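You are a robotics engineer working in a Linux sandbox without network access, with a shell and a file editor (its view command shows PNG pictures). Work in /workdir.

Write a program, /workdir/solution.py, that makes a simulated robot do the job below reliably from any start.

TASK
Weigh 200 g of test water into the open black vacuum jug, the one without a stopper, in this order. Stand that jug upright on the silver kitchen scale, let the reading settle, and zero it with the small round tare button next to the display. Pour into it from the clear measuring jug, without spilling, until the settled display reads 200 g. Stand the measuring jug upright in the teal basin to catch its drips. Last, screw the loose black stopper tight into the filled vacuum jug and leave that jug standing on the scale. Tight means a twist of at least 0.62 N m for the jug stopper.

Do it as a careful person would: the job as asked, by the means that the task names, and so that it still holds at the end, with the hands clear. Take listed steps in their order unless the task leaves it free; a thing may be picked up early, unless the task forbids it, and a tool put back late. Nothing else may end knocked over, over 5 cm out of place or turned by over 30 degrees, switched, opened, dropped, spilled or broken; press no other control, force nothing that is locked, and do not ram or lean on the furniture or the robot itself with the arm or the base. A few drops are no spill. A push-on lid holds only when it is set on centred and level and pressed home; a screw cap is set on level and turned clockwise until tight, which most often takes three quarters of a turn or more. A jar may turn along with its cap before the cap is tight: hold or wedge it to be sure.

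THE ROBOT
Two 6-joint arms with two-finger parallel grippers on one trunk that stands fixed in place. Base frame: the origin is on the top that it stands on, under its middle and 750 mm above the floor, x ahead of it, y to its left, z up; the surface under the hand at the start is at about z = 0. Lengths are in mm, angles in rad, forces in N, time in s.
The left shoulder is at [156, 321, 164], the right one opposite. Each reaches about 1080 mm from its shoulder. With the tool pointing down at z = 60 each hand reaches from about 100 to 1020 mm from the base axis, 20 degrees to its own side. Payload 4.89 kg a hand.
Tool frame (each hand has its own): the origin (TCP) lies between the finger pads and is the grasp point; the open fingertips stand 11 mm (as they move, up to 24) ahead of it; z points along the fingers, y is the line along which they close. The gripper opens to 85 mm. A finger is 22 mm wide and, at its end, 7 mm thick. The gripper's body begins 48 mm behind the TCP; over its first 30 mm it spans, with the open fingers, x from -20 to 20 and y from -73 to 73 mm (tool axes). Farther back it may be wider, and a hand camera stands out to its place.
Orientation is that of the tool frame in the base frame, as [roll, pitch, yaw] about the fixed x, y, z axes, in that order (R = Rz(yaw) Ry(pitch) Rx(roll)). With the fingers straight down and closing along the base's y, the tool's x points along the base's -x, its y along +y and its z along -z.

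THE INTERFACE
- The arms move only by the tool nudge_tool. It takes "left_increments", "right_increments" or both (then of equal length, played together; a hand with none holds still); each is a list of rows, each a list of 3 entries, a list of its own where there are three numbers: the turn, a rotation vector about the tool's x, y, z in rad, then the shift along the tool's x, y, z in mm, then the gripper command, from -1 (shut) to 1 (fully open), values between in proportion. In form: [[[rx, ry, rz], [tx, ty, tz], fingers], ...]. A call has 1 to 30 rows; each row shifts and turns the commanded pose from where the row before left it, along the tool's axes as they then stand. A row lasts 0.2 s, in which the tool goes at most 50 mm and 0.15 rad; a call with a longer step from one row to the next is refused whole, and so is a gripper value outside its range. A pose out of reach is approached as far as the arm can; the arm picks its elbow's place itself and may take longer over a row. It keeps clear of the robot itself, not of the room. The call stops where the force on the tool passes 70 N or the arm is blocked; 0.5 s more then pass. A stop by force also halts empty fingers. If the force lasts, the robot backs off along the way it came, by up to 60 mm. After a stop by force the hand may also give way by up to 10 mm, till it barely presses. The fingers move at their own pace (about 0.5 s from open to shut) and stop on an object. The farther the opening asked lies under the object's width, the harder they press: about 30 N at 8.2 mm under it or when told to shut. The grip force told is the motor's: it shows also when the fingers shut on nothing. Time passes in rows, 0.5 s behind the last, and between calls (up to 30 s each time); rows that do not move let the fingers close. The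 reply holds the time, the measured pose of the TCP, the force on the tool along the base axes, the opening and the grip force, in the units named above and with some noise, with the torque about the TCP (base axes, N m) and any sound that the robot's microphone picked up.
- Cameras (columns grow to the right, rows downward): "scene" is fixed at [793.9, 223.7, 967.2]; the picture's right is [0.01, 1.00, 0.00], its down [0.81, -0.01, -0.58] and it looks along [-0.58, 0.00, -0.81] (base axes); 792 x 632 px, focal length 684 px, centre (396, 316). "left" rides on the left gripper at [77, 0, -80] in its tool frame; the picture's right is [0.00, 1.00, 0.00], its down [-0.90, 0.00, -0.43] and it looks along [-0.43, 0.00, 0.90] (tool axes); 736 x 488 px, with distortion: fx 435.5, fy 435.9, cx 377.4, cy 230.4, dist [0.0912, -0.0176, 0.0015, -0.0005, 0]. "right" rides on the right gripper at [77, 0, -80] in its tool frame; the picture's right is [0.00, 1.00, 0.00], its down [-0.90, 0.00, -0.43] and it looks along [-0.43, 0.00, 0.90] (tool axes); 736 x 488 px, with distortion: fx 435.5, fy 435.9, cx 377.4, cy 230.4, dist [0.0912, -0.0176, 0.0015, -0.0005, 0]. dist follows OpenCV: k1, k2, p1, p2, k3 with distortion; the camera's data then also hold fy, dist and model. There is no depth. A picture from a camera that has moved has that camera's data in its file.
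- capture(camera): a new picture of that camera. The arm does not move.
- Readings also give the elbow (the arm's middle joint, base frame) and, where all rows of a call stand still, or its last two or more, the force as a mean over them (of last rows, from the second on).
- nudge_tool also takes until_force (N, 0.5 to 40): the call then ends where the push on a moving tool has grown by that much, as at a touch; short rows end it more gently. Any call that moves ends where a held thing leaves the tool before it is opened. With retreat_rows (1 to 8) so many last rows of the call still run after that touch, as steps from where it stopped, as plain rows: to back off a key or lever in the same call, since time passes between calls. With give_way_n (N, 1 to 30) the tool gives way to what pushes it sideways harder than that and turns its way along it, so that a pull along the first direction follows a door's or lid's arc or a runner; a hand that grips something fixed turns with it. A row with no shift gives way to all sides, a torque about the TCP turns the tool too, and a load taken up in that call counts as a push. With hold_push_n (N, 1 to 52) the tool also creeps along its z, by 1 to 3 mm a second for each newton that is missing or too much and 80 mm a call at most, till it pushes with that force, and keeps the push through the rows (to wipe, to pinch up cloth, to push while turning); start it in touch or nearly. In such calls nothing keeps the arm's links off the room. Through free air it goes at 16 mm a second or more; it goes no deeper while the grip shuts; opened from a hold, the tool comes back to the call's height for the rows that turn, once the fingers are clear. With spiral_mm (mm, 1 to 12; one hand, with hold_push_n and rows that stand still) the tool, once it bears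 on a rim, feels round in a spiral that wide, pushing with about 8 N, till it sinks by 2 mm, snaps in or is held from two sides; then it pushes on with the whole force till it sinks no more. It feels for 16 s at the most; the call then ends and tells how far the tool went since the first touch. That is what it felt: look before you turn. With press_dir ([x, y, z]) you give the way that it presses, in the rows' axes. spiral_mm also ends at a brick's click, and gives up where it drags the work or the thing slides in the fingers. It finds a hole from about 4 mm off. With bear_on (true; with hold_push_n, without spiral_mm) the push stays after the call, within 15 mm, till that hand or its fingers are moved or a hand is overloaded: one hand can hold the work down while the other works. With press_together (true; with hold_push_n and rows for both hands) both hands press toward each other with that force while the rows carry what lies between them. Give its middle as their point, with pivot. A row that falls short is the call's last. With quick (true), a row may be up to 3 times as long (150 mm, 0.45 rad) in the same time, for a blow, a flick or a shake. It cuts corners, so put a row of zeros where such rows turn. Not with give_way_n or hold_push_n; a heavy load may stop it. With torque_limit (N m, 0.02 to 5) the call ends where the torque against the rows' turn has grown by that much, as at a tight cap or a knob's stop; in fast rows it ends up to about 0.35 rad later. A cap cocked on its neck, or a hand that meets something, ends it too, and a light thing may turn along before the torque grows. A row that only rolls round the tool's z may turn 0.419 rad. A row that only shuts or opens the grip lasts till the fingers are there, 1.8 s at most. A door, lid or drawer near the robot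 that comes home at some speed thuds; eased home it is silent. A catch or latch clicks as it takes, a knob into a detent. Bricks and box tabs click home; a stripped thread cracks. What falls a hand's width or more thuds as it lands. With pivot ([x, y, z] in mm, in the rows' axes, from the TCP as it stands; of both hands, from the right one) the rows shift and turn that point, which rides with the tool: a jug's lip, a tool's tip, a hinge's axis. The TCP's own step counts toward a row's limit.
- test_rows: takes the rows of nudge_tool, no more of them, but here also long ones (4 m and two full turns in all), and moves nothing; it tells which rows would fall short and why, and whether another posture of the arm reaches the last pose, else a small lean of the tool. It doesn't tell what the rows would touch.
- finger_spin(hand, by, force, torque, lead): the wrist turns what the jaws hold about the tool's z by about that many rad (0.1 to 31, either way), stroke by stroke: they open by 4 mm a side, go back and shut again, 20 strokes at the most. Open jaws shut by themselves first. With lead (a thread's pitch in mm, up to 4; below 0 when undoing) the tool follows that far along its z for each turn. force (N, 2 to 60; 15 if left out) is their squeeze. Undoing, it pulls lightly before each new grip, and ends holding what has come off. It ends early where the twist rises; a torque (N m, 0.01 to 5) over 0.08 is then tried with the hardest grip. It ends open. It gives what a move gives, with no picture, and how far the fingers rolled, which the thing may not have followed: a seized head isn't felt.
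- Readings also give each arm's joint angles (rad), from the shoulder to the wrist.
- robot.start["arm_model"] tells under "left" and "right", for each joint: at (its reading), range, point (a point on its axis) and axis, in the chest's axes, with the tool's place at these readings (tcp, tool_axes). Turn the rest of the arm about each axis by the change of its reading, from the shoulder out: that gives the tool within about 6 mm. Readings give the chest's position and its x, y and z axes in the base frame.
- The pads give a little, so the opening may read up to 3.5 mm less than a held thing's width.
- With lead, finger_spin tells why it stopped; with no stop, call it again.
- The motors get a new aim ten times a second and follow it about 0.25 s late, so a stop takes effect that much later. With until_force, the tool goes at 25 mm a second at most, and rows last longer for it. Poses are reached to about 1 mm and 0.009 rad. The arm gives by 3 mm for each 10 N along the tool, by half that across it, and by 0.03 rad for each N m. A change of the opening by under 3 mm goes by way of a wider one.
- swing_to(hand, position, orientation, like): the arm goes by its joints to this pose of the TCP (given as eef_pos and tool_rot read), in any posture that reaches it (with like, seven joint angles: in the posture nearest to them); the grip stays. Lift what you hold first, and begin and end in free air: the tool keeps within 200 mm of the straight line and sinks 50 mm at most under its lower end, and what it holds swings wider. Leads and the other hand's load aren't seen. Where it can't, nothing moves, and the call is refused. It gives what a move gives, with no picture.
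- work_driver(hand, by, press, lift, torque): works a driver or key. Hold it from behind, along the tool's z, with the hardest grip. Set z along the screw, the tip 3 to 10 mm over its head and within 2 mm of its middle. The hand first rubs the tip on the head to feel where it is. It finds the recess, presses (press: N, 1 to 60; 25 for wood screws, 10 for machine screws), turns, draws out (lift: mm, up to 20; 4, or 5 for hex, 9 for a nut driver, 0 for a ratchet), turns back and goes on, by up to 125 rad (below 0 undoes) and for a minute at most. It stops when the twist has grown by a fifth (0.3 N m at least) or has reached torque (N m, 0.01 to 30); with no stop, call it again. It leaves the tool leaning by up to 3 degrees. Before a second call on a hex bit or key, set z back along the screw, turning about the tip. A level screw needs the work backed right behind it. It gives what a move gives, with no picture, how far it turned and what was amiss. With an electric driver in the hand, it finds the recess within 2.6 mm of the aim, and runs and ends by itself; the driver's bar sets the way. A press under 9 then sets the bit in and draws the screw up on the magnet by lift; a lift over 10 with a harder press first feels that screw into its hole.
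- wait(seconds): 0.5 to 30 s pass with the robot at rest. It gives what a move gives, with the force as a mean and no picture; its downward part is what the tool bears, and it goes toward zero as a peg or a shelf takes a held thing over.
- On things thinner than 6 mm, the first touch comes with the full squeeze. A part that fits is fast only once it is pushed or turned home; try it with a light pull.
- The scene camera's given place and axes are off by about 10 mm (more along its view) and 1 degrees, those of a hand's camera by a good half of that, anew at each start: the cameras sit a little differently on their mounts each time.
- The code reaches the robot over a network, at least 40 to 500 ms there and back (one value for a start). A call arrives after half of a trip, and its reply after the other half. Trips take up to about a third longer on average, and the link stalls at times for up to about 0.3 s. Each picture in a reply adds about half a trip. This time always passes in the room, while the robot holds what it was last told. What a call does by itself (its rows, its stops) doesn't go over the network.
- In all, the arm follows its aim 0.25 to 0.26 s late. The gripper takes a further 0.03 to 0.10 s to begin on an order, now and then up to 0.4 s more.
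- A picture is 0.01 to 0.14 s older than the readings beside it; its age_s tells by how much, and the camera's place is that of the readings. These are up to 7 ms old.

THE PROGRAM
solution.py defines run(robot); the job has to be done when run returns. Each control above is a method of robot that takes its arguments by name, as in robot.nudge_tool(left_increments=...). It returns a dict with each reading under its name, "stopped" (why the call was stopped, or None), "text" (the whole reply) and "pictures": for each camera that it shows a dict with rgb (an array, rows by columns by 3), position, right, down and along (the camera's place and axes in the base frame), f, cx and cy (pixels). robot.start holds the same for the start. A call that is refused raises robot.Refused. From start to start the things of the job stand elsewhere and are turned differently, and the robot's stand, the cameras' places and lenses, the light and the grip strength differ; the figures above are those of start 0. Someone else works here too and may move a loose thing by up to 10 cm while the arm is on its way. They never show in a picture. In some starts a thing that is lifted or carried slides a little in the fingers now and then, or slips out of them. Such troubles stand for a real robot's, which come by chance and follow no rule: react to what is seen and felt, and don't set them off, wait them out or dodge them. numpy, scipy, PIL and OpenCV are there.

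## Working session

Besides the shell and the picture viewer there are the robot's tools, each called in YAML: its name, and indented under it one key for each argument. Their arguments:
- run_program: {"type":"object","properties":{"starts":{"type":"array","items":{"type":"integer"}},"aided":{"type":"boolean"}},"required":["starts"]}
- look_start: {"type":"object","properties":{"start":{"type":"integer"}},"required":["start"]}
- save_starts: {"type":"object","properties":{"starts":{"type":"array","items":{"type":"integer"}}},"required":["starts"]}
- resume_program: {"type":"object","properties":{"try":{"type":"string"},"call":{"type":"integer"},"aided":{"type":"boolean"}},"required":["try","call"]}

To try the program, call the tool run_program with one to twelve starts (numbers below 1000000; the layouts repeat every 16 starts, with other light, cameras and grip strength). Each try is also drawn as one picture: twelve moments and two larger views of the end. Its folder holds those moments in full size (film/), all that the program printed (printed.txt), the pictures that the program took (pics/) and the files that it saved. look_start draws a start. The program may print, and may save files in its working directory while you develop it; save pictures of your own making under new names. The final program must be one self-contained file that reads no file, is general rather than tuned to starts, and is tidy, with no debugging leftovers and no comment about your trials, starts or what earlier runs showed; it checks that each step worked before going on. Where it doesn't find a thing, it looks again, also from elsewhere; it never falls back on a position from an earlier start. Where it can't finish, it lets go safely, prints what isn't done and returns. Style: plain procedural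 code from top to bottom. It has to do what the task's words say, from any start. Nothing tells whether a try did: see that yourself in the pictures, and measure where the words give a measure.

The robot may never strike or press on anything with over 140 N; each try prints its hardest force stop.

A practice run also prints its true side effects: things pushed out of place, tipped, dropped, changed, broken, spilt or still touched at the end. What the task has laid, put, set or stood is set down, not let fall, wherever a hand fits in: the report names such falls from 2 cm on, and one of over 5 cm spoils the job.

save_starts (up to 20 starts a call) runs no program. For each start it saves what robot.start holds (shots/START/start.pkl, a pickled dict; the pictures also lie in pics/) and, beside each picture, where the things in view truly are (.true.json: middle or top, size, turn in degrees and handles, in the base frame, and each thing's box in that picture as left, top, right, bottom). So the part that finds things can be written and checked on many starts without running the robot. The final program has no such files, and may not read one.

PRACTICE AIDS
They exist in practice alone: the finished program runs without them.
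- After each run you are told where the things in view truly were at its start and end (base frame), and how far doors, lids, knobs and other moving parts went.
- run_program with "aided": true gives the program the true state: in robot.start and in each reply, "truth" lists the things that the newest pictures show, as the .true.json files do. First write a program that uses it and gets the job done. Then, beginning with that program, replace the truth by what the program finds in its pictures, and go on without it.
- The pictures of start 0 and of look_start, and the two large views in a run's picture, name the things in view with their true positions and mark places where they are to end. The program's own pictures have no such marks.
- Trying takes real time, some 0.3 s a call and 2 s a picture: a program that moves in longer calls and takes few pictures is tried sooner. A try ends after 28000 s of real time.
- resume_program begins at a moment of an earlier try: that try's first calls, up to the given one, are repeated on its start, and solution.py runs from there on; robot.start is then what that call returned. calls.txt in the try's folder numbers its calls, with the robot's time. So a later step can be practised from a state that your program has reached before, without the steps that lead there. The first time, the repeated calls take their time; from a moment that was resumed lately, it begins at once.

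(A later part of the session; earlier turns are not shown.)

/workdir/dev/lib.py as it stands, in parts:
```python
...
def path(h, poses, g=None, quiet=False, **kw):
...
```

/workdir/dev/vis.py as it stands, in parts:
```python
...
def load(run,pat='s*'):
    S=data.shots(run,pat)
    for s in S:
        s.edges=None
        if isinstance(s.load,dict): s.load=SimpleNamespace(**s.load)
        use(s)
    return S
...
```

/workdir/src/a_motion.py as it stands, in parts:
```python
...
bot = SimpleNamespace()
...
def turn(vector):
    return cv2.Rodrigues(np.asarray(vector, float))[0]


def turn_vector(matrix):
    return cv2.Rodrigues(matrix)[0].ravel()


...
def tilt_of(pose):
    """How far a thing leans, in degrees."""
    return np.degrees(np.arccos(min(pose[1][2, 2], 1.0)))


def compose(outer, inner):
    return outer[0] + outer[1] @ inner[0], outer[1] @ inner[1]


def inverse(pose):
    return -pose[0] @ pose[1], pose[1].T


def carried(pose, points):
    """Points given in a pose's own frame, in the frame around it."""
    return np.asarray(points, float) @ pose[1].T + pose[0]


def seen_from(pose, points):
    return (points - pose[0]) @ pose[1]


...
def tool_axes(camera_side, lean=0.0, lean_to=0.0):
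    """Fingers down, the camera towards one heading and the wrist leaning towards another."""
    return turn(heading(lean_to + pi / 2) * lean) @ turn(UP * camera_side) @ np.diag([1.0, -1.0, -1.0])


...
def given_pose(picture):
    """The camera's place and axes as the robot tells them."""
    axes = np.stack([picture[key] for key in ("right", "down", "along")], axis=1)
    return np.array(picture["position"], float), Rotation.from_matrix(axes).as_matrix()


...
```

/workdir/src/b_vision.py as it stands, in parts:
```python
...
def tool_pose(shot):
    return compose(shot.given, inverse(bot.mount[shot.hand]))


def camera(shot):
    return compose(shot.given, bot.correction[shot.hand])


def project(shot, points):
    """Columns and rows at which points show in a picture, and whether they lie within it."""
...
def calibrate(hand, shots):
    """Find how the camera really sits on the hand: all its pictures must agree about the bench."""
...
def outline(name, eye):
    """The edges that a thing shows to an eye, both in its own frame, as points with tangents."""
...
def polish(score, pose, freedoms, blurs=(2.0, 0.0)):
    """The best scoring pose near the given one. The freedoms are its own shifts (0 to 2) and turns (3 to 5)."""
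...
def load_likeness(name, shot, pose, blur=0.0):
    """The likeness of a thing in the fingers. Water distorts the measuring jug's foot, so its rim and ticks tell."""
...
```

View /tmp/m112.png

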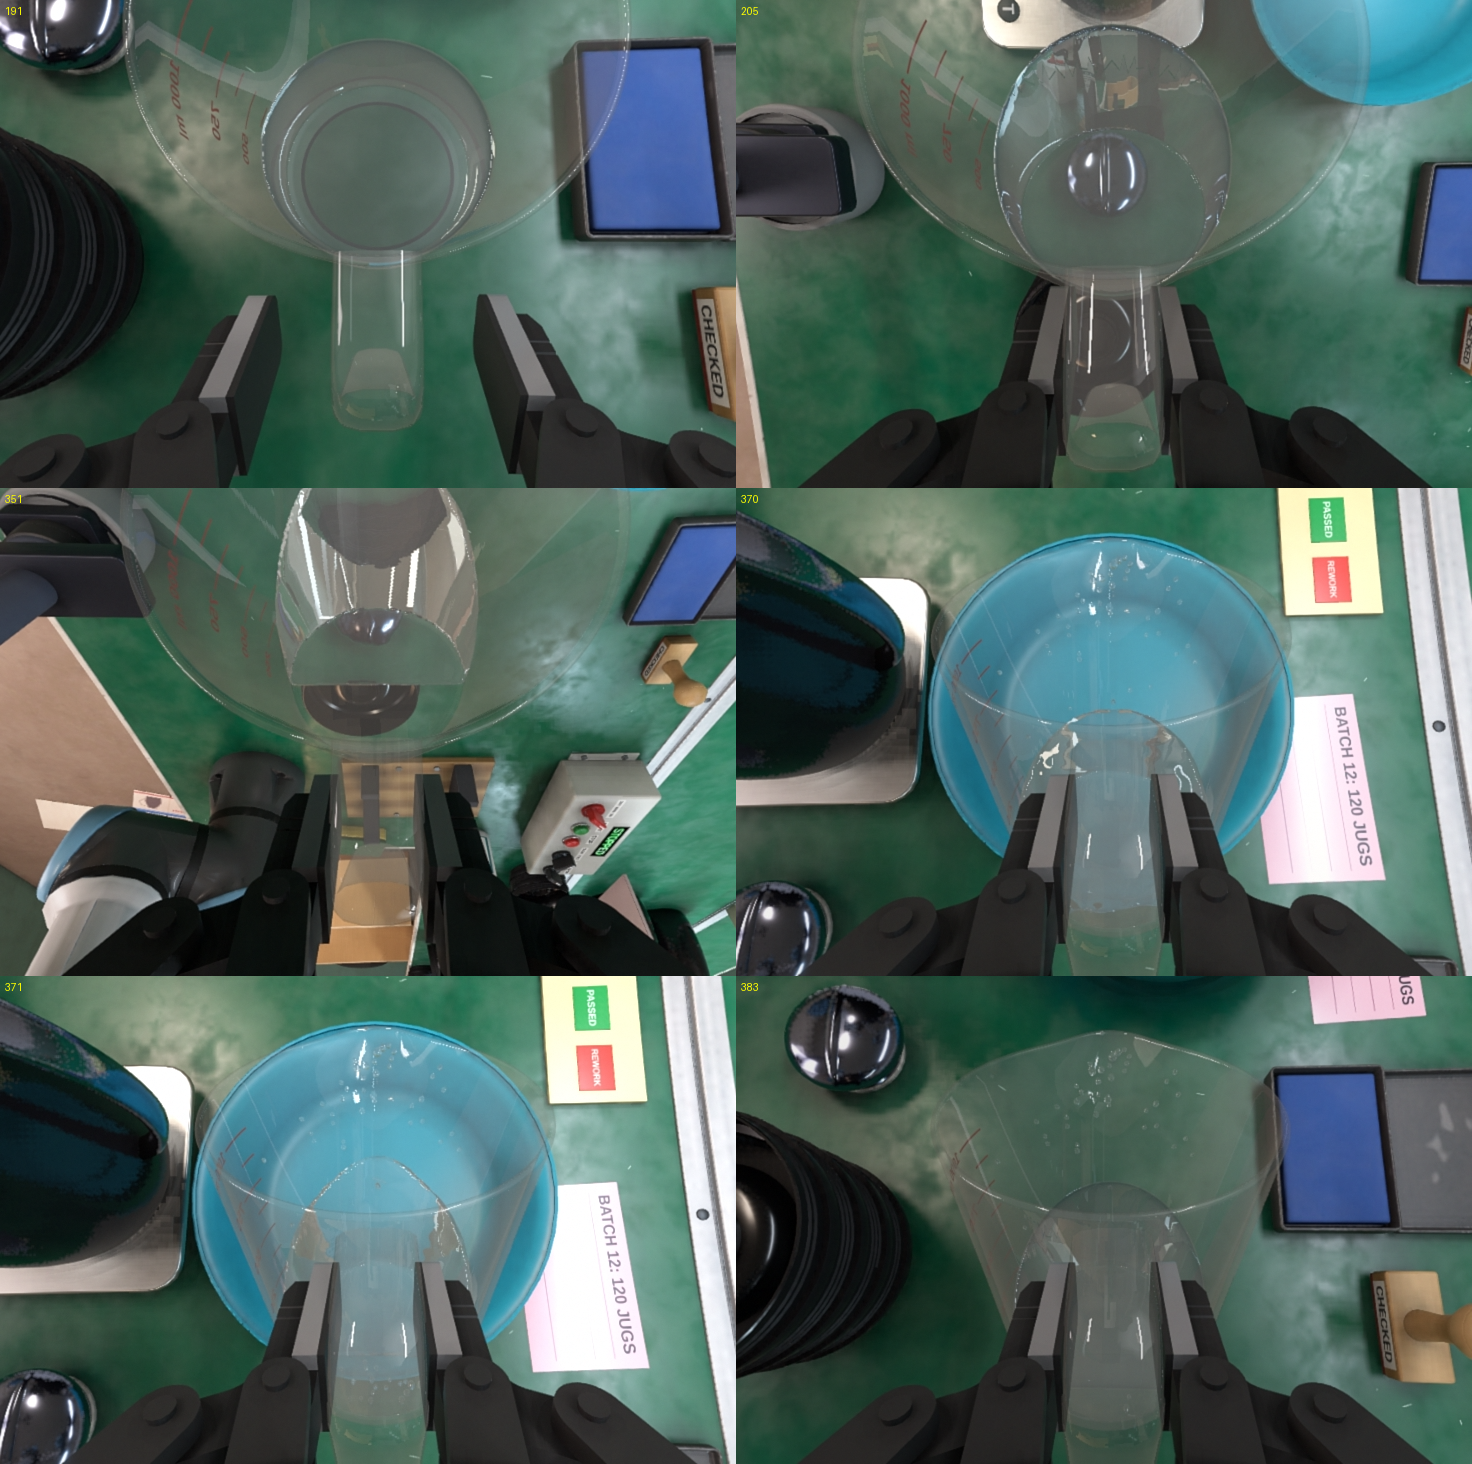

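```bash
cd /workdir && cat dev/vis.py | head -80; cat dev/hook_log.py | head -120
```

```text
import sys; sys.path.insert(0,'/workdir/dev')
from data import *
import data,time
DEBUG=False
exec(open('/workdir/src/a_motion.py').read()); exec(open('/workdir/src/b_vision.py').read())
np.set_printoptions(precision=2,suppress=True,linewidth=200)
bot.correction={}; bot.mount={}; bot.places={}
def use(s):
    bot.correction[s.hand]=s.correction; bot.mount[s.hand]=s.mount; bot.places=dict(s.believed); return s
def load(run,pat='s*'):
    S=data.shots(run,pat)
    for s in S:
        s.edges=None
        if isinstance(s.load,dict): s.load=SimpleNamespace(**s.load)
        use(s)
    return S
def draw(s,name,pose,im=None,col=(255,0,0)):
    use(s); im=s.rgb.copy() if im is None else im
    L=outline(name,seen_from(pose,camera(s)[0])); c,r,i=project(s,carried(pose,L[:,:3]))
    for x,y in zip(c[i],r[i]): cv2.circle(im,(int(round(x)),int(round(y))),1,col,-1)
    return im
def err(p,t,name):
    d=p-t; d[3]=np.degrees(wrap(d[3])) if name in('jug','measure','scale') else 0; return d[[0,1,3]]
def true_measure(s):
    """true pose of the measuring jug from truth (tilt toward the lip assumed)"""
    t=s.truth['measuring jug']; c=np.array(t['centre'],float); h=np.array(t['handles'][0],float)
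    yaw=radians(t['yaw']); R=turn(UP*yaw)@turn([0,-radians(t['tilt']),0])
    return c-R@np.array([15,0,72.5]),R
def with_blinds(s):
    """rebuild blinds for shots saved without them"""
    use(s)
    if hasattr(s,'blinds'): return s
    k=int(s.file.split('start')[-1].split('/')[0])%16
    st=pickle.load(open(f'/workdir/shots/{k}/start.pkl','rb'))
    bot.arms={h:{a:np.array(v,float) for a,v in m.items()} for h,m in st['arm_model'].items()}
    bot.chest=np.array(st["chest axes"],float).T,np.array(st["chest position"],float)
    bot.load={'left':None,'right':None}; q=usual_posture(s.hand,tool_pose(s))
    if 'r_confirm_scale' in s.file:
        bot.places['jug']=np.r_[on_thing(bot.places['scale'],PAN+(5,3,12)),0]
    s.blinds=blinds({s.hand:q} if q is not None else {}); return s


# ======== DEV HOOK (logging only; perception is the real one) ========
import sys, os, pickle, re, traceback, time as _time
bot.ocr = []; bot.q = (0, 0, (np.zeros(3), np.eye(3)))
class Peek(dict):
    def __getitem__(s, k):
        L = sys._getframe(1).f_locals
        if 'best' in L and 'slides' in L:
            bot.q = L['score'](L['best'])[1], 0, L['best']; p = carried(L['load'].pose, surface(k, 20)); bot.change = np.linalg.norm(carried(L['best'], p)-p, axis=1).max()
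            if bot.q[0] < dict.__getitem__(s, k): say('LOW hold', k, bot.q[0])
        return dict.__getitem__(s, k)
GOOD_HOLD = Peek(GOOD_HOLD)
sys.stdout = open("log.txt", "w", buffering=1)
np.set_printoptions(precision=2, suppress=True, linewidth=200)
TRUE = {}
def true_place(name):
    key = {'jug': 'vacuum jug', 'measure': 'measuring jug', 'basin': 'plastic basin', 'stopper': 'jug stopper', 'scale': 'kitchen scale tare button', 'stack': 'jug base'}[name]
    t = TRUE.get(key)
    if name == 'basin' and 'basin' in TRUE: return np.r_[TRUE['basin']['top'][:2], 0, 0]
    if t is None: return None
    c = np.array(t['centre'], float); a = radians(t.get('yaw', 0)); z = t.get('foot_top_z', [0])[0]
    if name == 'jug': return np.r_[(c+19*heading(a))[:2], z, wrap(a+pi)]
    if name == 'measure': return np.r_[(c-15*heading(a))[:2], z, a]
    if name == 'scale': return np.r_[c[:2], 0, radians(TRUE.get('kitchen scale pan', TRUE.get('kitchen scale', {'yaw': -90}))['yaw']+90)]
    return np.r_[c[:2], z if name == 'stopper' else 0, 0]
def say(*a): print('%d %.0fs' % (bot.robot.n, bot.reply['time']), *a)
def who(k=2):
    f = sys._getframe(k); L = []
    while f and len(L) < 3 and f.f_code.co_name not in ('run', '<module>'):
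        if not f.f_code.co_name.startswith(('w_', '<')): L.append(f.f_code.co_name)
        f = f.f_back
    return '<'.join(L)
class Spy:
    def __init__(s, robot): s.r = robot; s.start = robot.start; s.Refused = robot.Refused; s.note(robot.start); s.n = 0
    def note(s, r):
        for t in r.get('truth', []): TRUE[t['name']] = t
        s.last = r.get('truth', [])
        return r
    def __getattr__(s, k):
        def w_call(**kw):
            s.n += 1
            r = s.note(getattr(s.r, k)(**kw))
            if r.get('stopped') and 'as much as was asked' not in r['stopped']: say('   STOP', who(), r['stopped'][:300])
            h = [l for l in r.get('text', '').split('\n') if l.startswith('heard') or 'out of reach' in l or 'fall short' in l]
            if h: say('   ', h, who())
            return r
        return w_call
def wrapped(name):
    def deco(f):
        old = globals()[name]
        def w_f(*a, **k): return f(old, *a, **k)
        f.__code__ = f.__code__.replace(co_name='w_'+name); globals()[name] = w_f
    return deco
@wrapped('look')
def _(old, hand, *a):
    shot = old(hand, *a)
    d = dict(vars(shot)); d.update(v2=True, truth=dict(TRUE), seen=[t['name'] for t in bot.robot.last], places={n: true_place(n) for n in WORDS}, believed=dict(bot.places),
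        mount=bot.mount[hand], correction=bot.correction[hand], rgb=cv2.imencode('.png', shot.rgb)[1], load=shot.load and dict(vars(shot.load)), tilt=getattr(bot, 'tilt', 0))
    w = who().split('<'); f = sys._getframe(2); nm = f.f_locals.get('name', '')
    pickle.dump(d, open('s%03d_%s_%s.pkl' % (bot.robot.n, hand[0], '_'.join([w[0], nm] if nm else w[:2])), 'wb'))
    return shot
@wrapped('calibrate')
def _(old, hand, shots):
    old(hand, shots); say('calib', hand, len(shots), bot.correction[hand][0], 500*turn_vector(bot.correction[hand][1]))
@wrapped('best_place')
def _(old, name, shots, last=None, reach=None):
    p, q = old(name, shots, last, reach); t = true_place(name); e = ''
    if t is not None:
        e = p-t; e[3] = np.degrees(wrap(e[3])) if name in ('jug', 'measure', 'scale') else 0; e = 'err %s' % np.round(e, 1)
    say('place', name, who(), len(shots), reach, np.round(np.r_[p[:3], np.degrees(p[3])], 1), 'q %.2f' % q, e, 'LOW' if q < GOOD_FIT[name] else '')
    return p, q
@wrapped('check_load')
def _(old, hand, *a, **k):
    c = old(hand, *a, **k); l = bot.load[hand]; P = compose(measured(hand), l.pose); t = TRUE.get(WORDS[l.name] if l.name != 'stopper' else 'jug stopper'); e = ''
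    if t: e = 'err %s tilt %.1f true %s' % (np.round(carried(P, {'measure': (15, 0, 72.5), 'jug': (19, 0, 100), 'stopper': (0, 0, 16.5)}[l.name])-t['centre'], 1), np.degrees(np.arccos(min(1, P[1][2, 2]))), t['tilt'])
    say('load', l.name, who(), 'change %.1f%s' % (bot.change, '' if c else '-'), 'q %.2f' % bot.q[0], np.round(bot.q[2][0], 1), '%.1f' % np.degrees(turn_vector(bot.q[2][1])[1]), 'w', width(hand), e)
    return c
@wrapped('grams_shown')
def _(old):
    g = old(); say('grams', g, 'tilt %.2f' % getattr(bot, 'tilt', 0), 'brink %.2f' % bot.brink, 'real %.2f' % (np.degrees(np.arccos(min(1, compose(measured('right'), bot.load['right'].pose)[1][2, 2]))) if bot.load['right'] else 0), 'ocr', np.round(bot.ocr[-1][1:], 2) if bot.ocr else '')
    return g
@wrapped('set_fingers')
def _(old, hand, o):
    w = old(hand, o)
    if o == SHUT: say('shut', hand, who(), w, reading(hand, 'force'))
    return w
@wrapped('weight')
def _(old, hand):
    w = old(hand); say('weight', hand, w); return w
@wrapped('feel')
def _(old, hand, pose, *a):
    r = old(hand, pose, *a)
    if r: say('touch', hand, who(), measured(hand)[0], 'short by', measured(hand)[0]-pose[0], reading(hand, 'force'))
    return r
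@wrapped('trim')
def _(old, hand, pose, *a):
    n, e0 = bot.robot.n, measured(hand)[0]-bot.aim[hand][0]; old(hand, pose, *a)
    if TRIMLOG: say('trim', who(), bot.robot.n-n, e0, measured(hand)[0]-pose[0])
@wrapped('follow')
def _(old, hand, poses, **k):
    r = old(hand, poses, **k)
    if np.linalg.norm(measured(hand)[0]-bot.aim[hand][0]) > 8 or (r and 'as much as was asked' not in r): say('   OFF', who(), len(poses), measured(hand)[0], bot.aim[hand][0], joint_angles(hand), [l for l in bot.reply.get('text', '').split('\n') if not l.startswith(('left_', 'right_', 'chest', 'time', 'truth'))][:4])
    if 'torque_limit' in k: say('turn q7 %.2f' % joint_angles(hand)[6], measured(hand)[0]-in_mouth(0, 0)[:3]-STOPPER_GRIP*UP, reading(hand, 'force'), reading(hand, 'torque'), 'R', reading('right', 'force'), reading('right', 'torque'), 'lim %.2f' % k['torque_limit'])
    return r
@wrapped('roomiest')
def _(old, options, rate, enough=15.0, least=-4.0):
    seen = []
    def w_r(o):
        seen.append(rate(o)); return seen[-1]
    try: return old(options, w_r, enough, least)
    finally:
        if max(seen) < enough or len(seen) > 14: say('   room', who(), len(seen), '%.0f' % max(seen))
TRIMLOG = False
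@wrapped('run')
def _(old, robot):
    try: old(Spy(robot))
    except Exception: traceback.print_exc(file=sys.stdout)
    say('end')
```

```bash
cd /workdir && ls runs/026_start125/pics | grep right.png | tr '\n' ' '; echo; awk '$2>430 && $2<700' runs/026_start125/calls.txt | tr '\n' ';' | sed 's/nudge_tool/n/g; s/test_rows/t/g; s/capture/c/g; s/wait/w/g; s/ s / /g'
```

```text
000_right.png 007_right.png 012_right.png 017_right.png 023_right.png 097_right.png 099_right.png 162_right.png 167_right.png 171_right.png 201_right.png 209_right.png 216_right.png 228_right.png 250_right.png 255_right.png 261_right.png 266_right.png 271_right.png 280_right.png 298_right.png 309_right.png 315_right.png 332_right.png 340_right.png 347_right.png 355_right.png 362_right.png 369_right.png 377_right.png 384_right.png 391_right.png 399_right.png 406_right.png 413_right.png 421_right.png 429_right.png 436_right.png 444_right.png 451_right.png 458_right.png 477_right.png 478_right.png 495_right.png 509_right.png 514_right.png 518_right.png 523_right.png 550_right.png 554_right.png 558_right.png 562_right.png 567_right.png 579_right.png 587_right.png 593_right.png 594_right.png 603_right.png 613_right.png 617_right.png 621_right.png 625_right.png 630_right.png 649_right.png 
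298 432.9 n;299 433.0 c;300 434.5 w;301 434.6 c;302 436.1 w;303 436.2 c;304 436.4 c;305 443.8 n;306 443.9 c;307 445.4 w;308 445.6 c;309 447.1 w;310 447.2 c;311 447.4 c;312 454.4 n;313 454.5 c;314 456.0 w;315 456.1 c;316 457.6 w;317 457.8 c;318 457.9 c;319 465.2 n;320 465.3 c;321 466.8 w;322 466.9 c;323 468.4 w;324 468.6 c;325 468.8 c;326 476.0 n;327 476.1 c;328 477.6 w;329 477.8 c;330 479.3 w;331 479.4 c;332 479.6 c;333 486.9 n;334 487.0 c;335 488.5 w;336 488.6 c;337 490.1 w;338 490.2 c;339 490.5 c;340 497.5 n;341 497.6 c;342 499.1 w;343 499.2 c;344 500.7 w;345 500.8 c;346 501.0 c;347 508.4 n;348 508.5 c;349 510.0 w;350 510.1 c;351 511.7 w;352 511.8 c;353 512.0 c;354 519.2 n;355 519.3 c;356 520.8 w;357 520.9 c;358 522.4 w;359 522.5 c;360 522.7 c;361 529.5 n;362 529.6 c;363 531.1 w;364 531.2 c;365 532.8 w;366 532.9 c;367 533.1 c;368 540.0 n;369 540.1 c;370 541.6 w;371 541.7 c;372 543.2 w;373 543.3 c;374 543.5 c;375 550.0 n;376 550.2 c;377 551.7 w;378 551.8 c;379 553.3 w;380 553.4 c;381 553.6 c;382 557.0 n;383 560.4 n;384 560.5 c;385 562.0 w;386 562.1 c;387 563.6 w;388 563.8 c;389 564.0 c;390 569.3 n;391 569.4 c;392 570.9 w;393 571.1 c;394 572.6 w;395 572.8 c;396 573.0 c;397 578.5 n;398 578.6 c;399 580.1 w;400 580.2 c;401 581.7 w;402 581.8 c;403 582.0 c;404 587.5 n;405 587.6 c;406 589.1 w;407 589.2 c;408 590.7 w;409 590.8 c;410 591.0 c;411 596.8 n;412 596.9 c;413 598.4 w;414 598.5 c;415 600.0 w;416 600.1 c;417 600.3 c;418 606.7 n;419 606.8 c;420 608.4 w;421 608.5 c;422 610.0 w;423 610.1 c;424 612.6 n;425 616.6 n;426 616.7 c;427 618.2 w;428 618.3 c;429 619.8 w;430 619.9 c;431 620.2 t;432 620.4 t;433 626.0 n;434 627.3 w;435 627.4 c;436 627.7 c;437 630.8 w;438 631.6 n;439 632.7 w;440 635.8 n;441 637.3 n;442 638.4 w;443 639.5 n;444 639.6 t;445 644.2 n;446 645.3 w;447 645.5 t;448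 645.7 t;449 652.3 n;450 656.7 n;451 658.0 w;452 658.1 c;453 661.4 w;454 662.6 n;455 663.7 w;456 664.7 n;457 667.0 n;458 668.2 n;459 669.9 n;460 671.3 n;461 671.5 t;462 674.5 n;463 674.6 t;464 676.9 n;465 678.2 w;466 678.3 c;467 678.5 t;468 680.5 n;469 681.9 w;470 682.0 c;471 682.2 t;472 686.8 n;473 688.1 w;474 688.2 c;475 688.5 t;476 695.1 n;477 697.5 n;478 698.9 w;479 699.0 c;480 699.2 t;
```

```bash
cd /workdir
python - <<'E'
from PIL import Image, ImageDraw
names=['209','458','477','478','495','579','587','593']
W,H=736,488
im=Image.new('RGB',(W*2,H*4))
for i,n in enumerate(names):
    a=Image.open(f'runs/026_start125/pics/{n}_right.png').convert('RGB')
    ImageDraw.Draw(a).text((5,5),n,fill=(255,255,0))
    im.paste(a,((i%2)*W,(i//2)*H))
im=im.resize((int(W*2*0.8),int(H*4*0.8)));im.save('/tmp/m125.png')
E
```

```text
(no output)
```

View /tmp/m125.png

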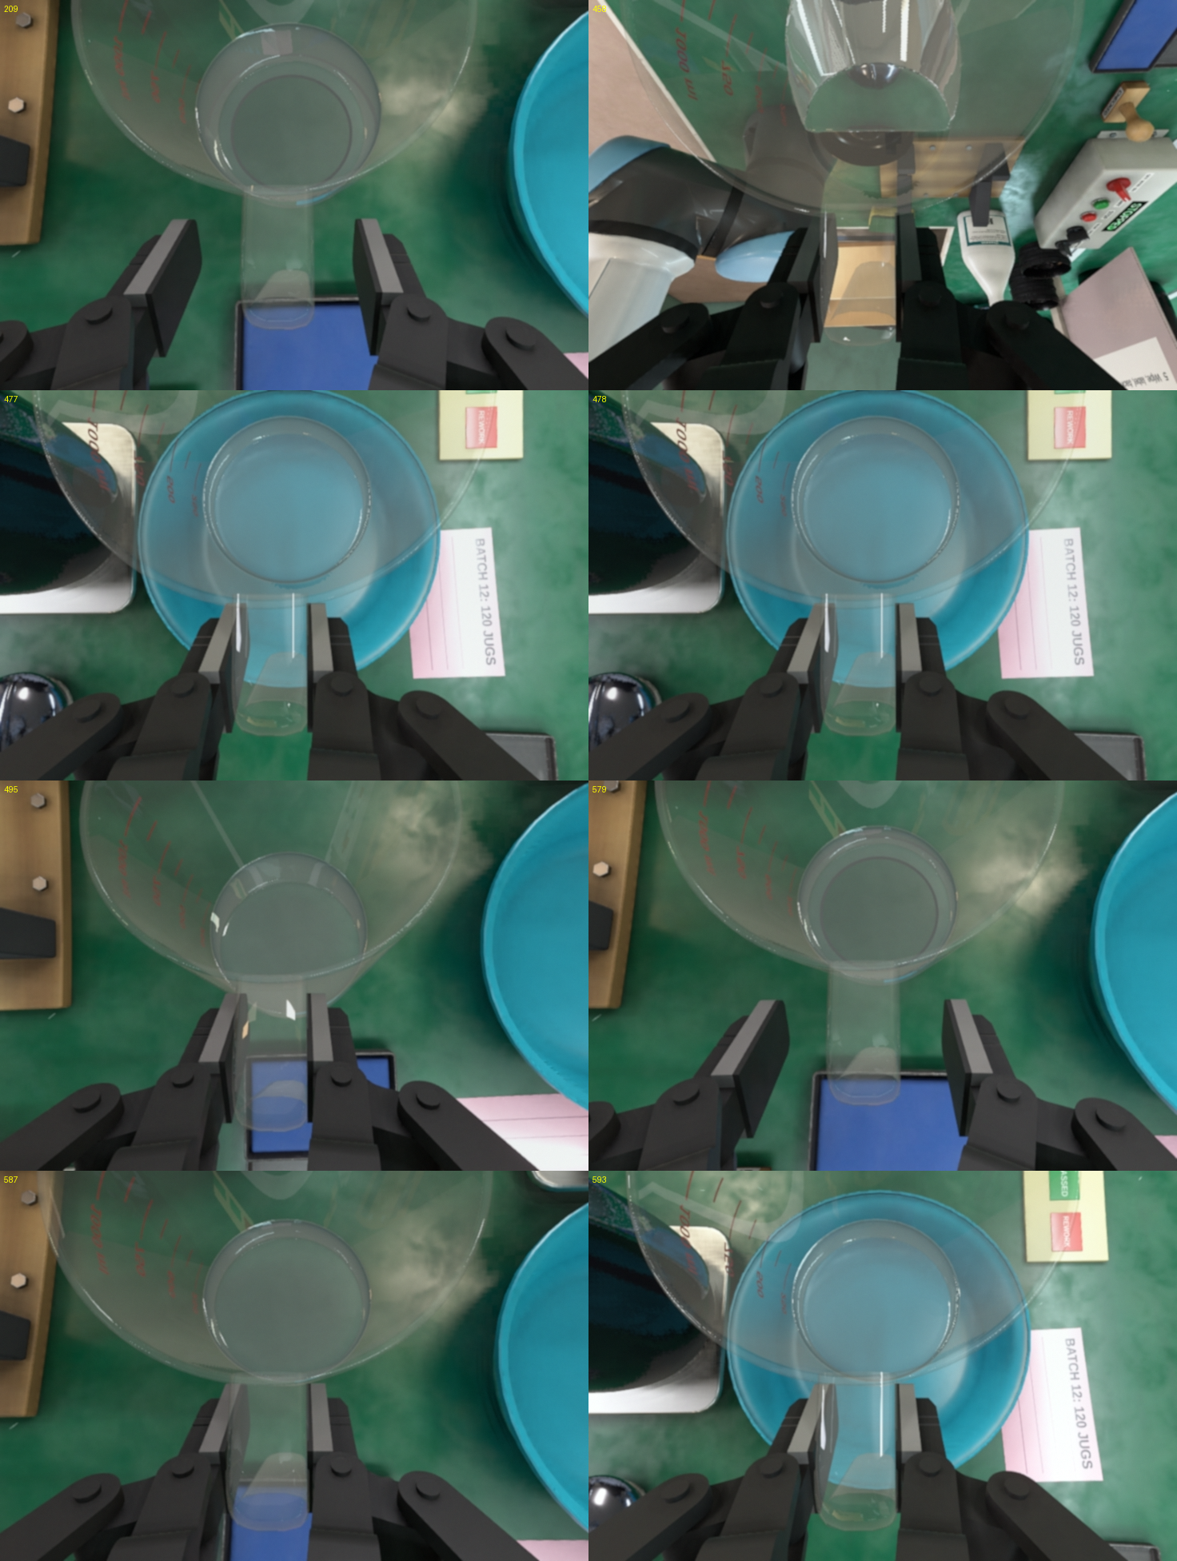

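```bash
cd /workdir && cat dev/data.py | head -40; cat > dev/plain.py <<'E'
"""shots from a run without hook"""
import sys; sys.path.insert(0,'/workdir/dev')
from vis import *
import json,glob,os
from PIL import Image
_s=load('023_start49','s0[12]*')
MOUNT={s.hand:s.mount for s in _s}
def plain(run,n,hand='right',width=85.0):
    f=f'/workdir/runs/{run}/pics/{n:03d}_{hand}'
    p=json.load(open(f+'.json')); rgb=np.array(Image.open(f+'.png').convert('RGB'))
    lens=np.array([[p['f'],0,p['cx']],[0,p['fy'],p['cy']],[0,0,1]])
    return SimpleNamespace(hand=hand,rgb=rgb,given=given_pose(p),lens=lens,distortion=np.array(p['dist'],float),width=width,load=None,edges=None,blinds=np.array([[0,0,-1e4,1.]]))
def numbers(run,hand): return sorted(int(os.path.basename(f)[:3]) for f in glob.glob(f'/workdir/runs/{run}/pics/*_{hand}.png'))
def setup(run,hand='right'):
    bot.mount[hand]=MOUNT[hand]; f=f'/workdir/runs/{run}/calib_{hand}.pkl'
    if os.path.exists(f): bot.correction[hand]=pickle.load(open(f,'rb')); return
    bot.correction[hand]=(np.zeros(3),np.eye(3))
    calibrate(hand,[plain(run,n,hand) for n in numbers(run,hand)[1:5]]); pickle.dump(bot.correction[hand],open(f,'wb'))
E
cat > dev/t_swing.py <<'E'
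from plain import *
grasp=(np.array([77.,0,122]),tool_axes(pi,radians(35),0)); nominal=inverse(grasp)
def fit(s,wide=True):
    tool=tool_pose(s)
    def score(sl,blur=0.0): return load_likeness('measure',s,compose(compose(tool,sl),nominal),blur)
    sl=[(np.array([x,0.,z]),turn([0,a,0])) for x in range(-24,25,6) for z in range(-12,37,6) for a in np.arange(-0.8,0.81,0.08)]
    sl=sorted(sl,key=lambda a:-score(a,3.0)[0])[:6]
    best=max((polish(score,a,[0,1,2,4]) for a in sl),key=score)
    return best,score(best)[1],compose(compose(tool,best),nominal)
if __name__=='__main__':
  ims=[]
  for run,ns in (('026_start112',[199,205,250,305,336,351,370,371,383]),('026_start125',[216,228,458,477,478,495,587,593])):
    setup(run)
    for n in ns:
        s=plain(run,n,width=21.); t=time.time(); b,q,P=fit(s)
        print(run,n,'slide',b[0],'rot %.1f'%np.degrees(turn_vector(b[1])[1]),'q %.2f'%q,'tilt %.1f'%tilt_of(P),'foot',P[0],'TCP in jug',inverse(compose(b,nominal))[0],'%.1fs'%(time.time()-t))
        if n in (370,383,495,478):
            L=outline('measure',seen_from(P,camera(s)[0])); c,r,i=project(s,carried(P,L[:,:3])); im=s.rgb.copy()
            for x,y in zip(c[i],r[i]): cv2.circle(im,(int(x),int(y)),1,(255,0,0),-1)
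            ims.append(im)
  Image.fromarray(np.vstack([np.hstack(ims[:2]),np.hstack(ims[2:4])])).save('/tmp/fit.png')
E
cd dev && python t_swing.py
```

```text
import pickle,glob,cv2,numpy as np,os
from types import SimpleNamespace
def shot(f):
    d=pickle.load(open(f,'rb')); d['rgb']=cv2.imdecode(d['rgb'],1) if d['rgb'].ndim<3 else d['rgb']; d['file']=f
    return SimpleNamespace(**d)
def shots(run,pat='s*'):
    return [shot(f) for f in sorted(glob.glob(f'/workdir/runs/{run}/{pat}.pkl'))]
def sheet(imgs,cols,scale,labels=None,out='/workdir/dev/a.png'):
    T=[]
    for k,im in enumerate(imgs):
        if im.ndim==2: im=np.dstack([im]*3)
        im=cv2.resize(np.ascontiguousarray(np.clip(im,0,255).astype(np.uint8)),None,fx=scale,fy=scale,interpolation=cv2.INTER_AREA if scale<1 else cv2.INTER_CUBIC)
        if labels: cv2.putText(im,labels[k],(3,12),0,0.42,(255,255,0),1,cv2.LINE_AA)
        T.append(im)
    h=max(t.shape[0] for t in T); w=max(t.shape[1] for t in T)
    S=np.zeros((h*((len(T)+cols-1)//cols),w*cols,3),np.uint8)
    for k,t in enumerate(T): S[k//cols*h:k//cols*h+t.shape[0],k%cols*w:k%cols*w+t.shape[1]]=t
    cv2.imwrite(out,S[...,::-1])
if __name__=='__main__':
    import sys
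    S=[s for a in sys.argv[3:] for s in shots(*a.split('/'))]
    sheet([s.rgb for s in S],int(sys.argv[1]),float(sys.argv[2]),[s.file.split('/')[-2][4:]+' '+os.path.basename(s.file)[:-4] for s in S])
026_start112 199 slide [ 0.27 -0.07  2.4 ] rot 1.3 q 0.59 tilt 1.0 foot [419.62 -66.85  17.42] TCP in jug [ 78.55   0.07 123.85] 7.5s
026_start112 205 slide [-0.85 -1.45  5.75] rot -4.2 q 0.60 tilt 25.4 foot [254.78 -11.41 159.61] TCP in jug [ 79.97   1.45 126.99] 6.9s
026_start112 250 slide [ 1.92 -1.27 13.  ] rot -1.6 q 0.59 tilt 53.9 foot [256.11  27.97 216.65] TCP in jug [ 86.3    1.27 131.29] 7.2s
026_start112 305 slide [ 0.74 -0.26 12.66] rot -0.0 q 0.60 tilt 56.9 foot [257.96  23.77 223.83] TCP in jug [ 84.87   0.26 131.95] 8.1s
026_start112 336 slide [ 0.52 -0.26 12.58] rot 0.1 q 0.61 tilt 57.7 foot [257.01  22.62 224.17] TCP in jug [ 84.63   0.26 132.01] 7.8s
026_start112 351 slide [ 0.52 -0.23 12.41] rot 0.1 q 0.61 tilt 57.6 foot [257.42  23.08 225.02] TCP in jug [ 84.53   0.23 131.87] 7.4s
026_start112 370 slide [-1.08 -0.7   6.8 ] rot -38.1 q 0.66 tilt 37.4 foot [460.45  74.82  55.79] TCP in jug [ 83.19   0.7  125.01] 8.4s
026_start112 371 slide [-1.05 -0.77  6.76] rot -38.1 q 0.66 tilt 37.4 foot [460.47  74.76  56.04] TCP in jug [ 83.16   0.77 124.96] 7.0s
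026_start112 383 slide [-2.11 -2.71  8.6 ] rot -38.5 q 0.67 tilt 36.8 foot [ 420.82 -167.34   25.52] TCP in jug [ 84.64   2.71 126.47] 7.6s
026_start125 216 slide [ 0.11 -0.03  3.95] rot 1.2 q 0.59 tilt 1.4 foot [ 362.47 -249.18   17.02] TCP in jug [ 79.29   0.03 125.22] 8.2s
026_start125 228 slide [-0.19 -0.11  3.87] rot 1.1 q 0.59 tilt 19.9 foot [ 210.26 -175.45  167.64] TCP in jug [ 79.     0.11 125.32] 7.7s
026_start125 458 slide [-1.08 -0.05  7.41] rot 6.9 q 0.55 tilt 57.1 foot [ 212.81 -154.9   224.3 ] TCP in jug [ 79.54   0.05 129.05] 6.9s
026_start125 477 slide [-2.21 -0.8   9.86] rot 7.5 q 0.52 tilt 1.9 foot [411.04  -3.83  73.01] TCP in jug [ 79.59   0.8  131.77] 6.3s
026_start125 478 slide [-2.36 -1.07 10.18] rot 7.4 q 0.53 tilt 1.8 foot [410.77  -4.04  72.5 ] TCP in jug [ 79.61   1.07 132.11] 5.2s
026_start125 495 slide [-2.3  -0.    8.98] rot -6.2 q 0.65 tilt 12.6 foot [ 398.2  -249.46   19.74] TCP in jug [ 81.19   0.   130.27] 6.2s
026_start125 587 slide [ 0.94 -0.    2.36] rot 1.3 q 0.60 tilt 1.3 foot [ 365.55 -246.92   17.45] TCP in jug [ 79.09   0.   123.44] 6.6s
026_start125 593 slide [-0.58 -1.49  5.46] rot 1.6 q 0.54 tilt 0.9 foot [409.2   -6.45  71.26] TCP in jug [ 79.52   1.49 126.88] 6.7s
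```

View /tmp/fit.png

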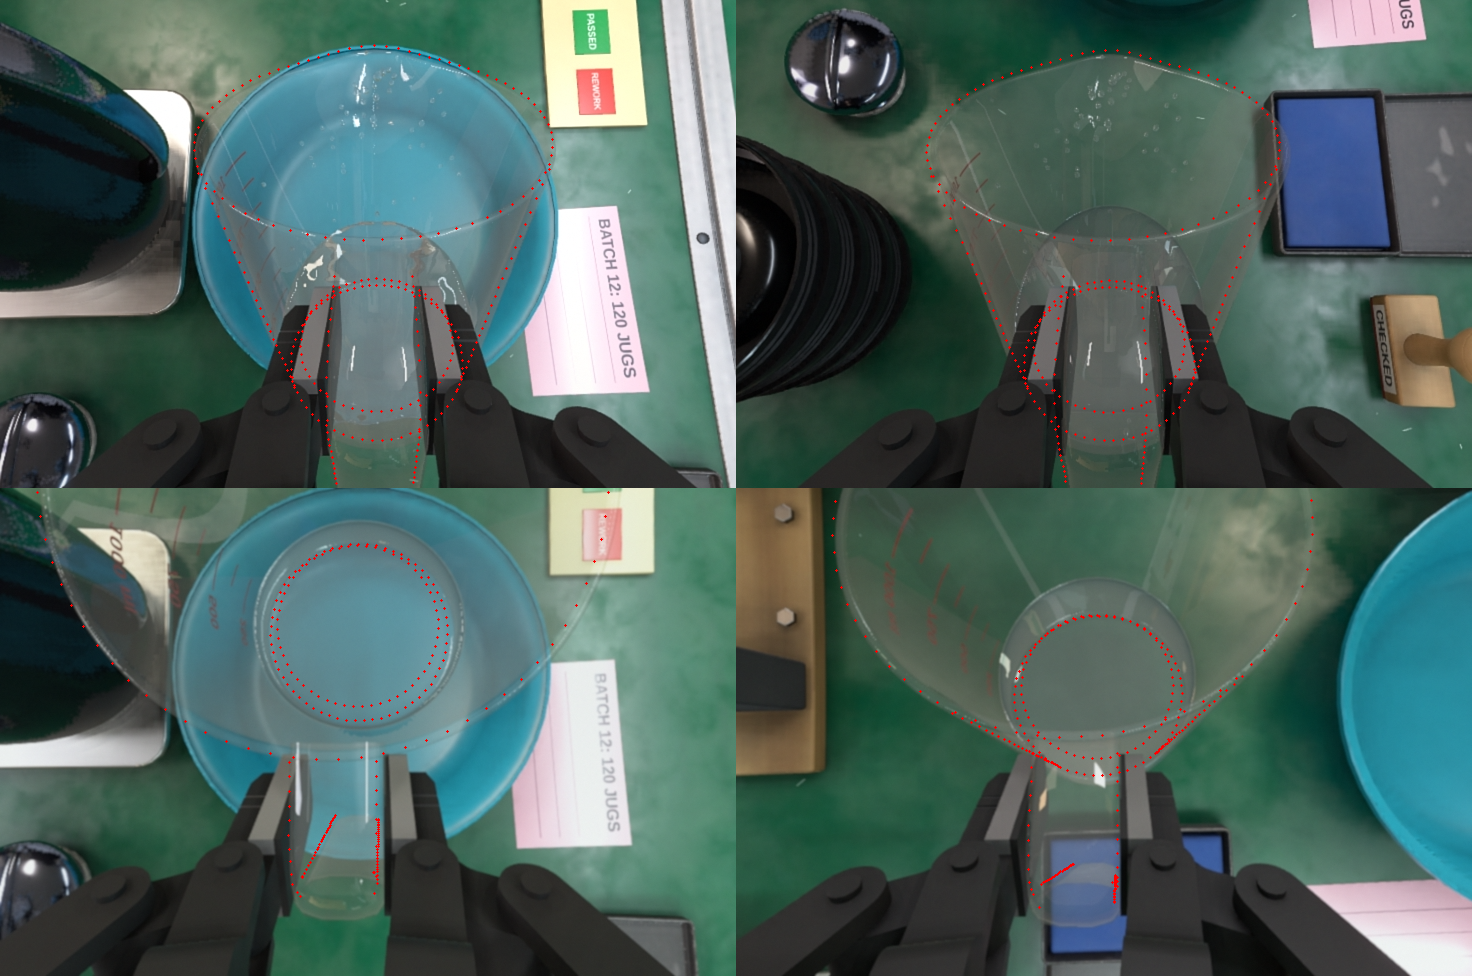

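```bash
cd /workdir && cp -r src dev/src_old_6 && cp solution.py dev/solution_026.py
grep -h "load measure" runs/02[0-3]_*/log.txt | sed 's/.* q \([0-9.]*\) .*/\1/' | sort -n | uniq -c | awk '{printf "%s:%s ",$2,$1}'; echo; cat dev/sub.py; cat dev/exp12.py; cat dev/build.sh; cat dev/fakeall.sh
```

```text
0.50:1 0.51:5 0.52:10 0.53:4 0.54:4 0.55:11 0.56:20 0.57:41 0.58:61 0.59:52 0.60:62 0.61:29 0.62:13 0.63:9 0.65:1 
def sub(path, old, new):
    s=open(path).read(); assert s.count(old)==1,(s.count(old),old); open(path,'w').write(s.replace(old,new))
A,B,C='/workdir/src/a_motion.py','/workdir/src/b_vision.py','/workdir/src/c_job.py'

# experiment: go on from the drop in 022_start37
def run(robot):
    spy = Spy(robot); now = robot.start
    spy.start = pickle.load(open('/workdir/shots/37/start.pkl', 'rb')); connect(spy); bot.reply = now
    for hand, f in (('left', 's064_l_confirm_jug'), ('right', 's019_r_overview_survey')):
        d = pickle.load(open('/workdir/runs/022_start37/s064_l_confirm_jug.pkl' if hand == 'left' else '/workdir/runs/022_start37/s092_r_overview_look_again.pkl', 'rb'))
        bot.correction[hand] = d['correction']; bot.places = d['believed']; bot.aim[hand] = measured(hand)
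    try:
        bot.opening['left'] = SHUT
        clear_hands()
        for k in range(3):
            try:
                look_again(); say('aslant', bot.aslant and tilt_of(bot.aslant)); stand_jug_on_scale(); say('OK'); break
            except Setback as e:
                say('SETBACK', e); clear_hands()
    except Exception: traceback.print_exc(file=sys.stdout)
    say('end')
#!/bin/bash
cd /workdir; cat src/a_motion.py src/b_vision.py src/c_job.py "$@" > solution.py; python3 -c "import ast;ast.parse(open('solution.py').read())"
cd /workdir; (python3 dev/fake.py 0 1 2 3 4 5 6 7 > /tmp/f1.txt 2>&1 &  python3 dev/fake.py 8 9 10 11 12 13 14 15 > /tmp/f2.txt 2>&1; wait); cat /tmp/f1.txt /tmp/f2.txt | cut -c1-620
```

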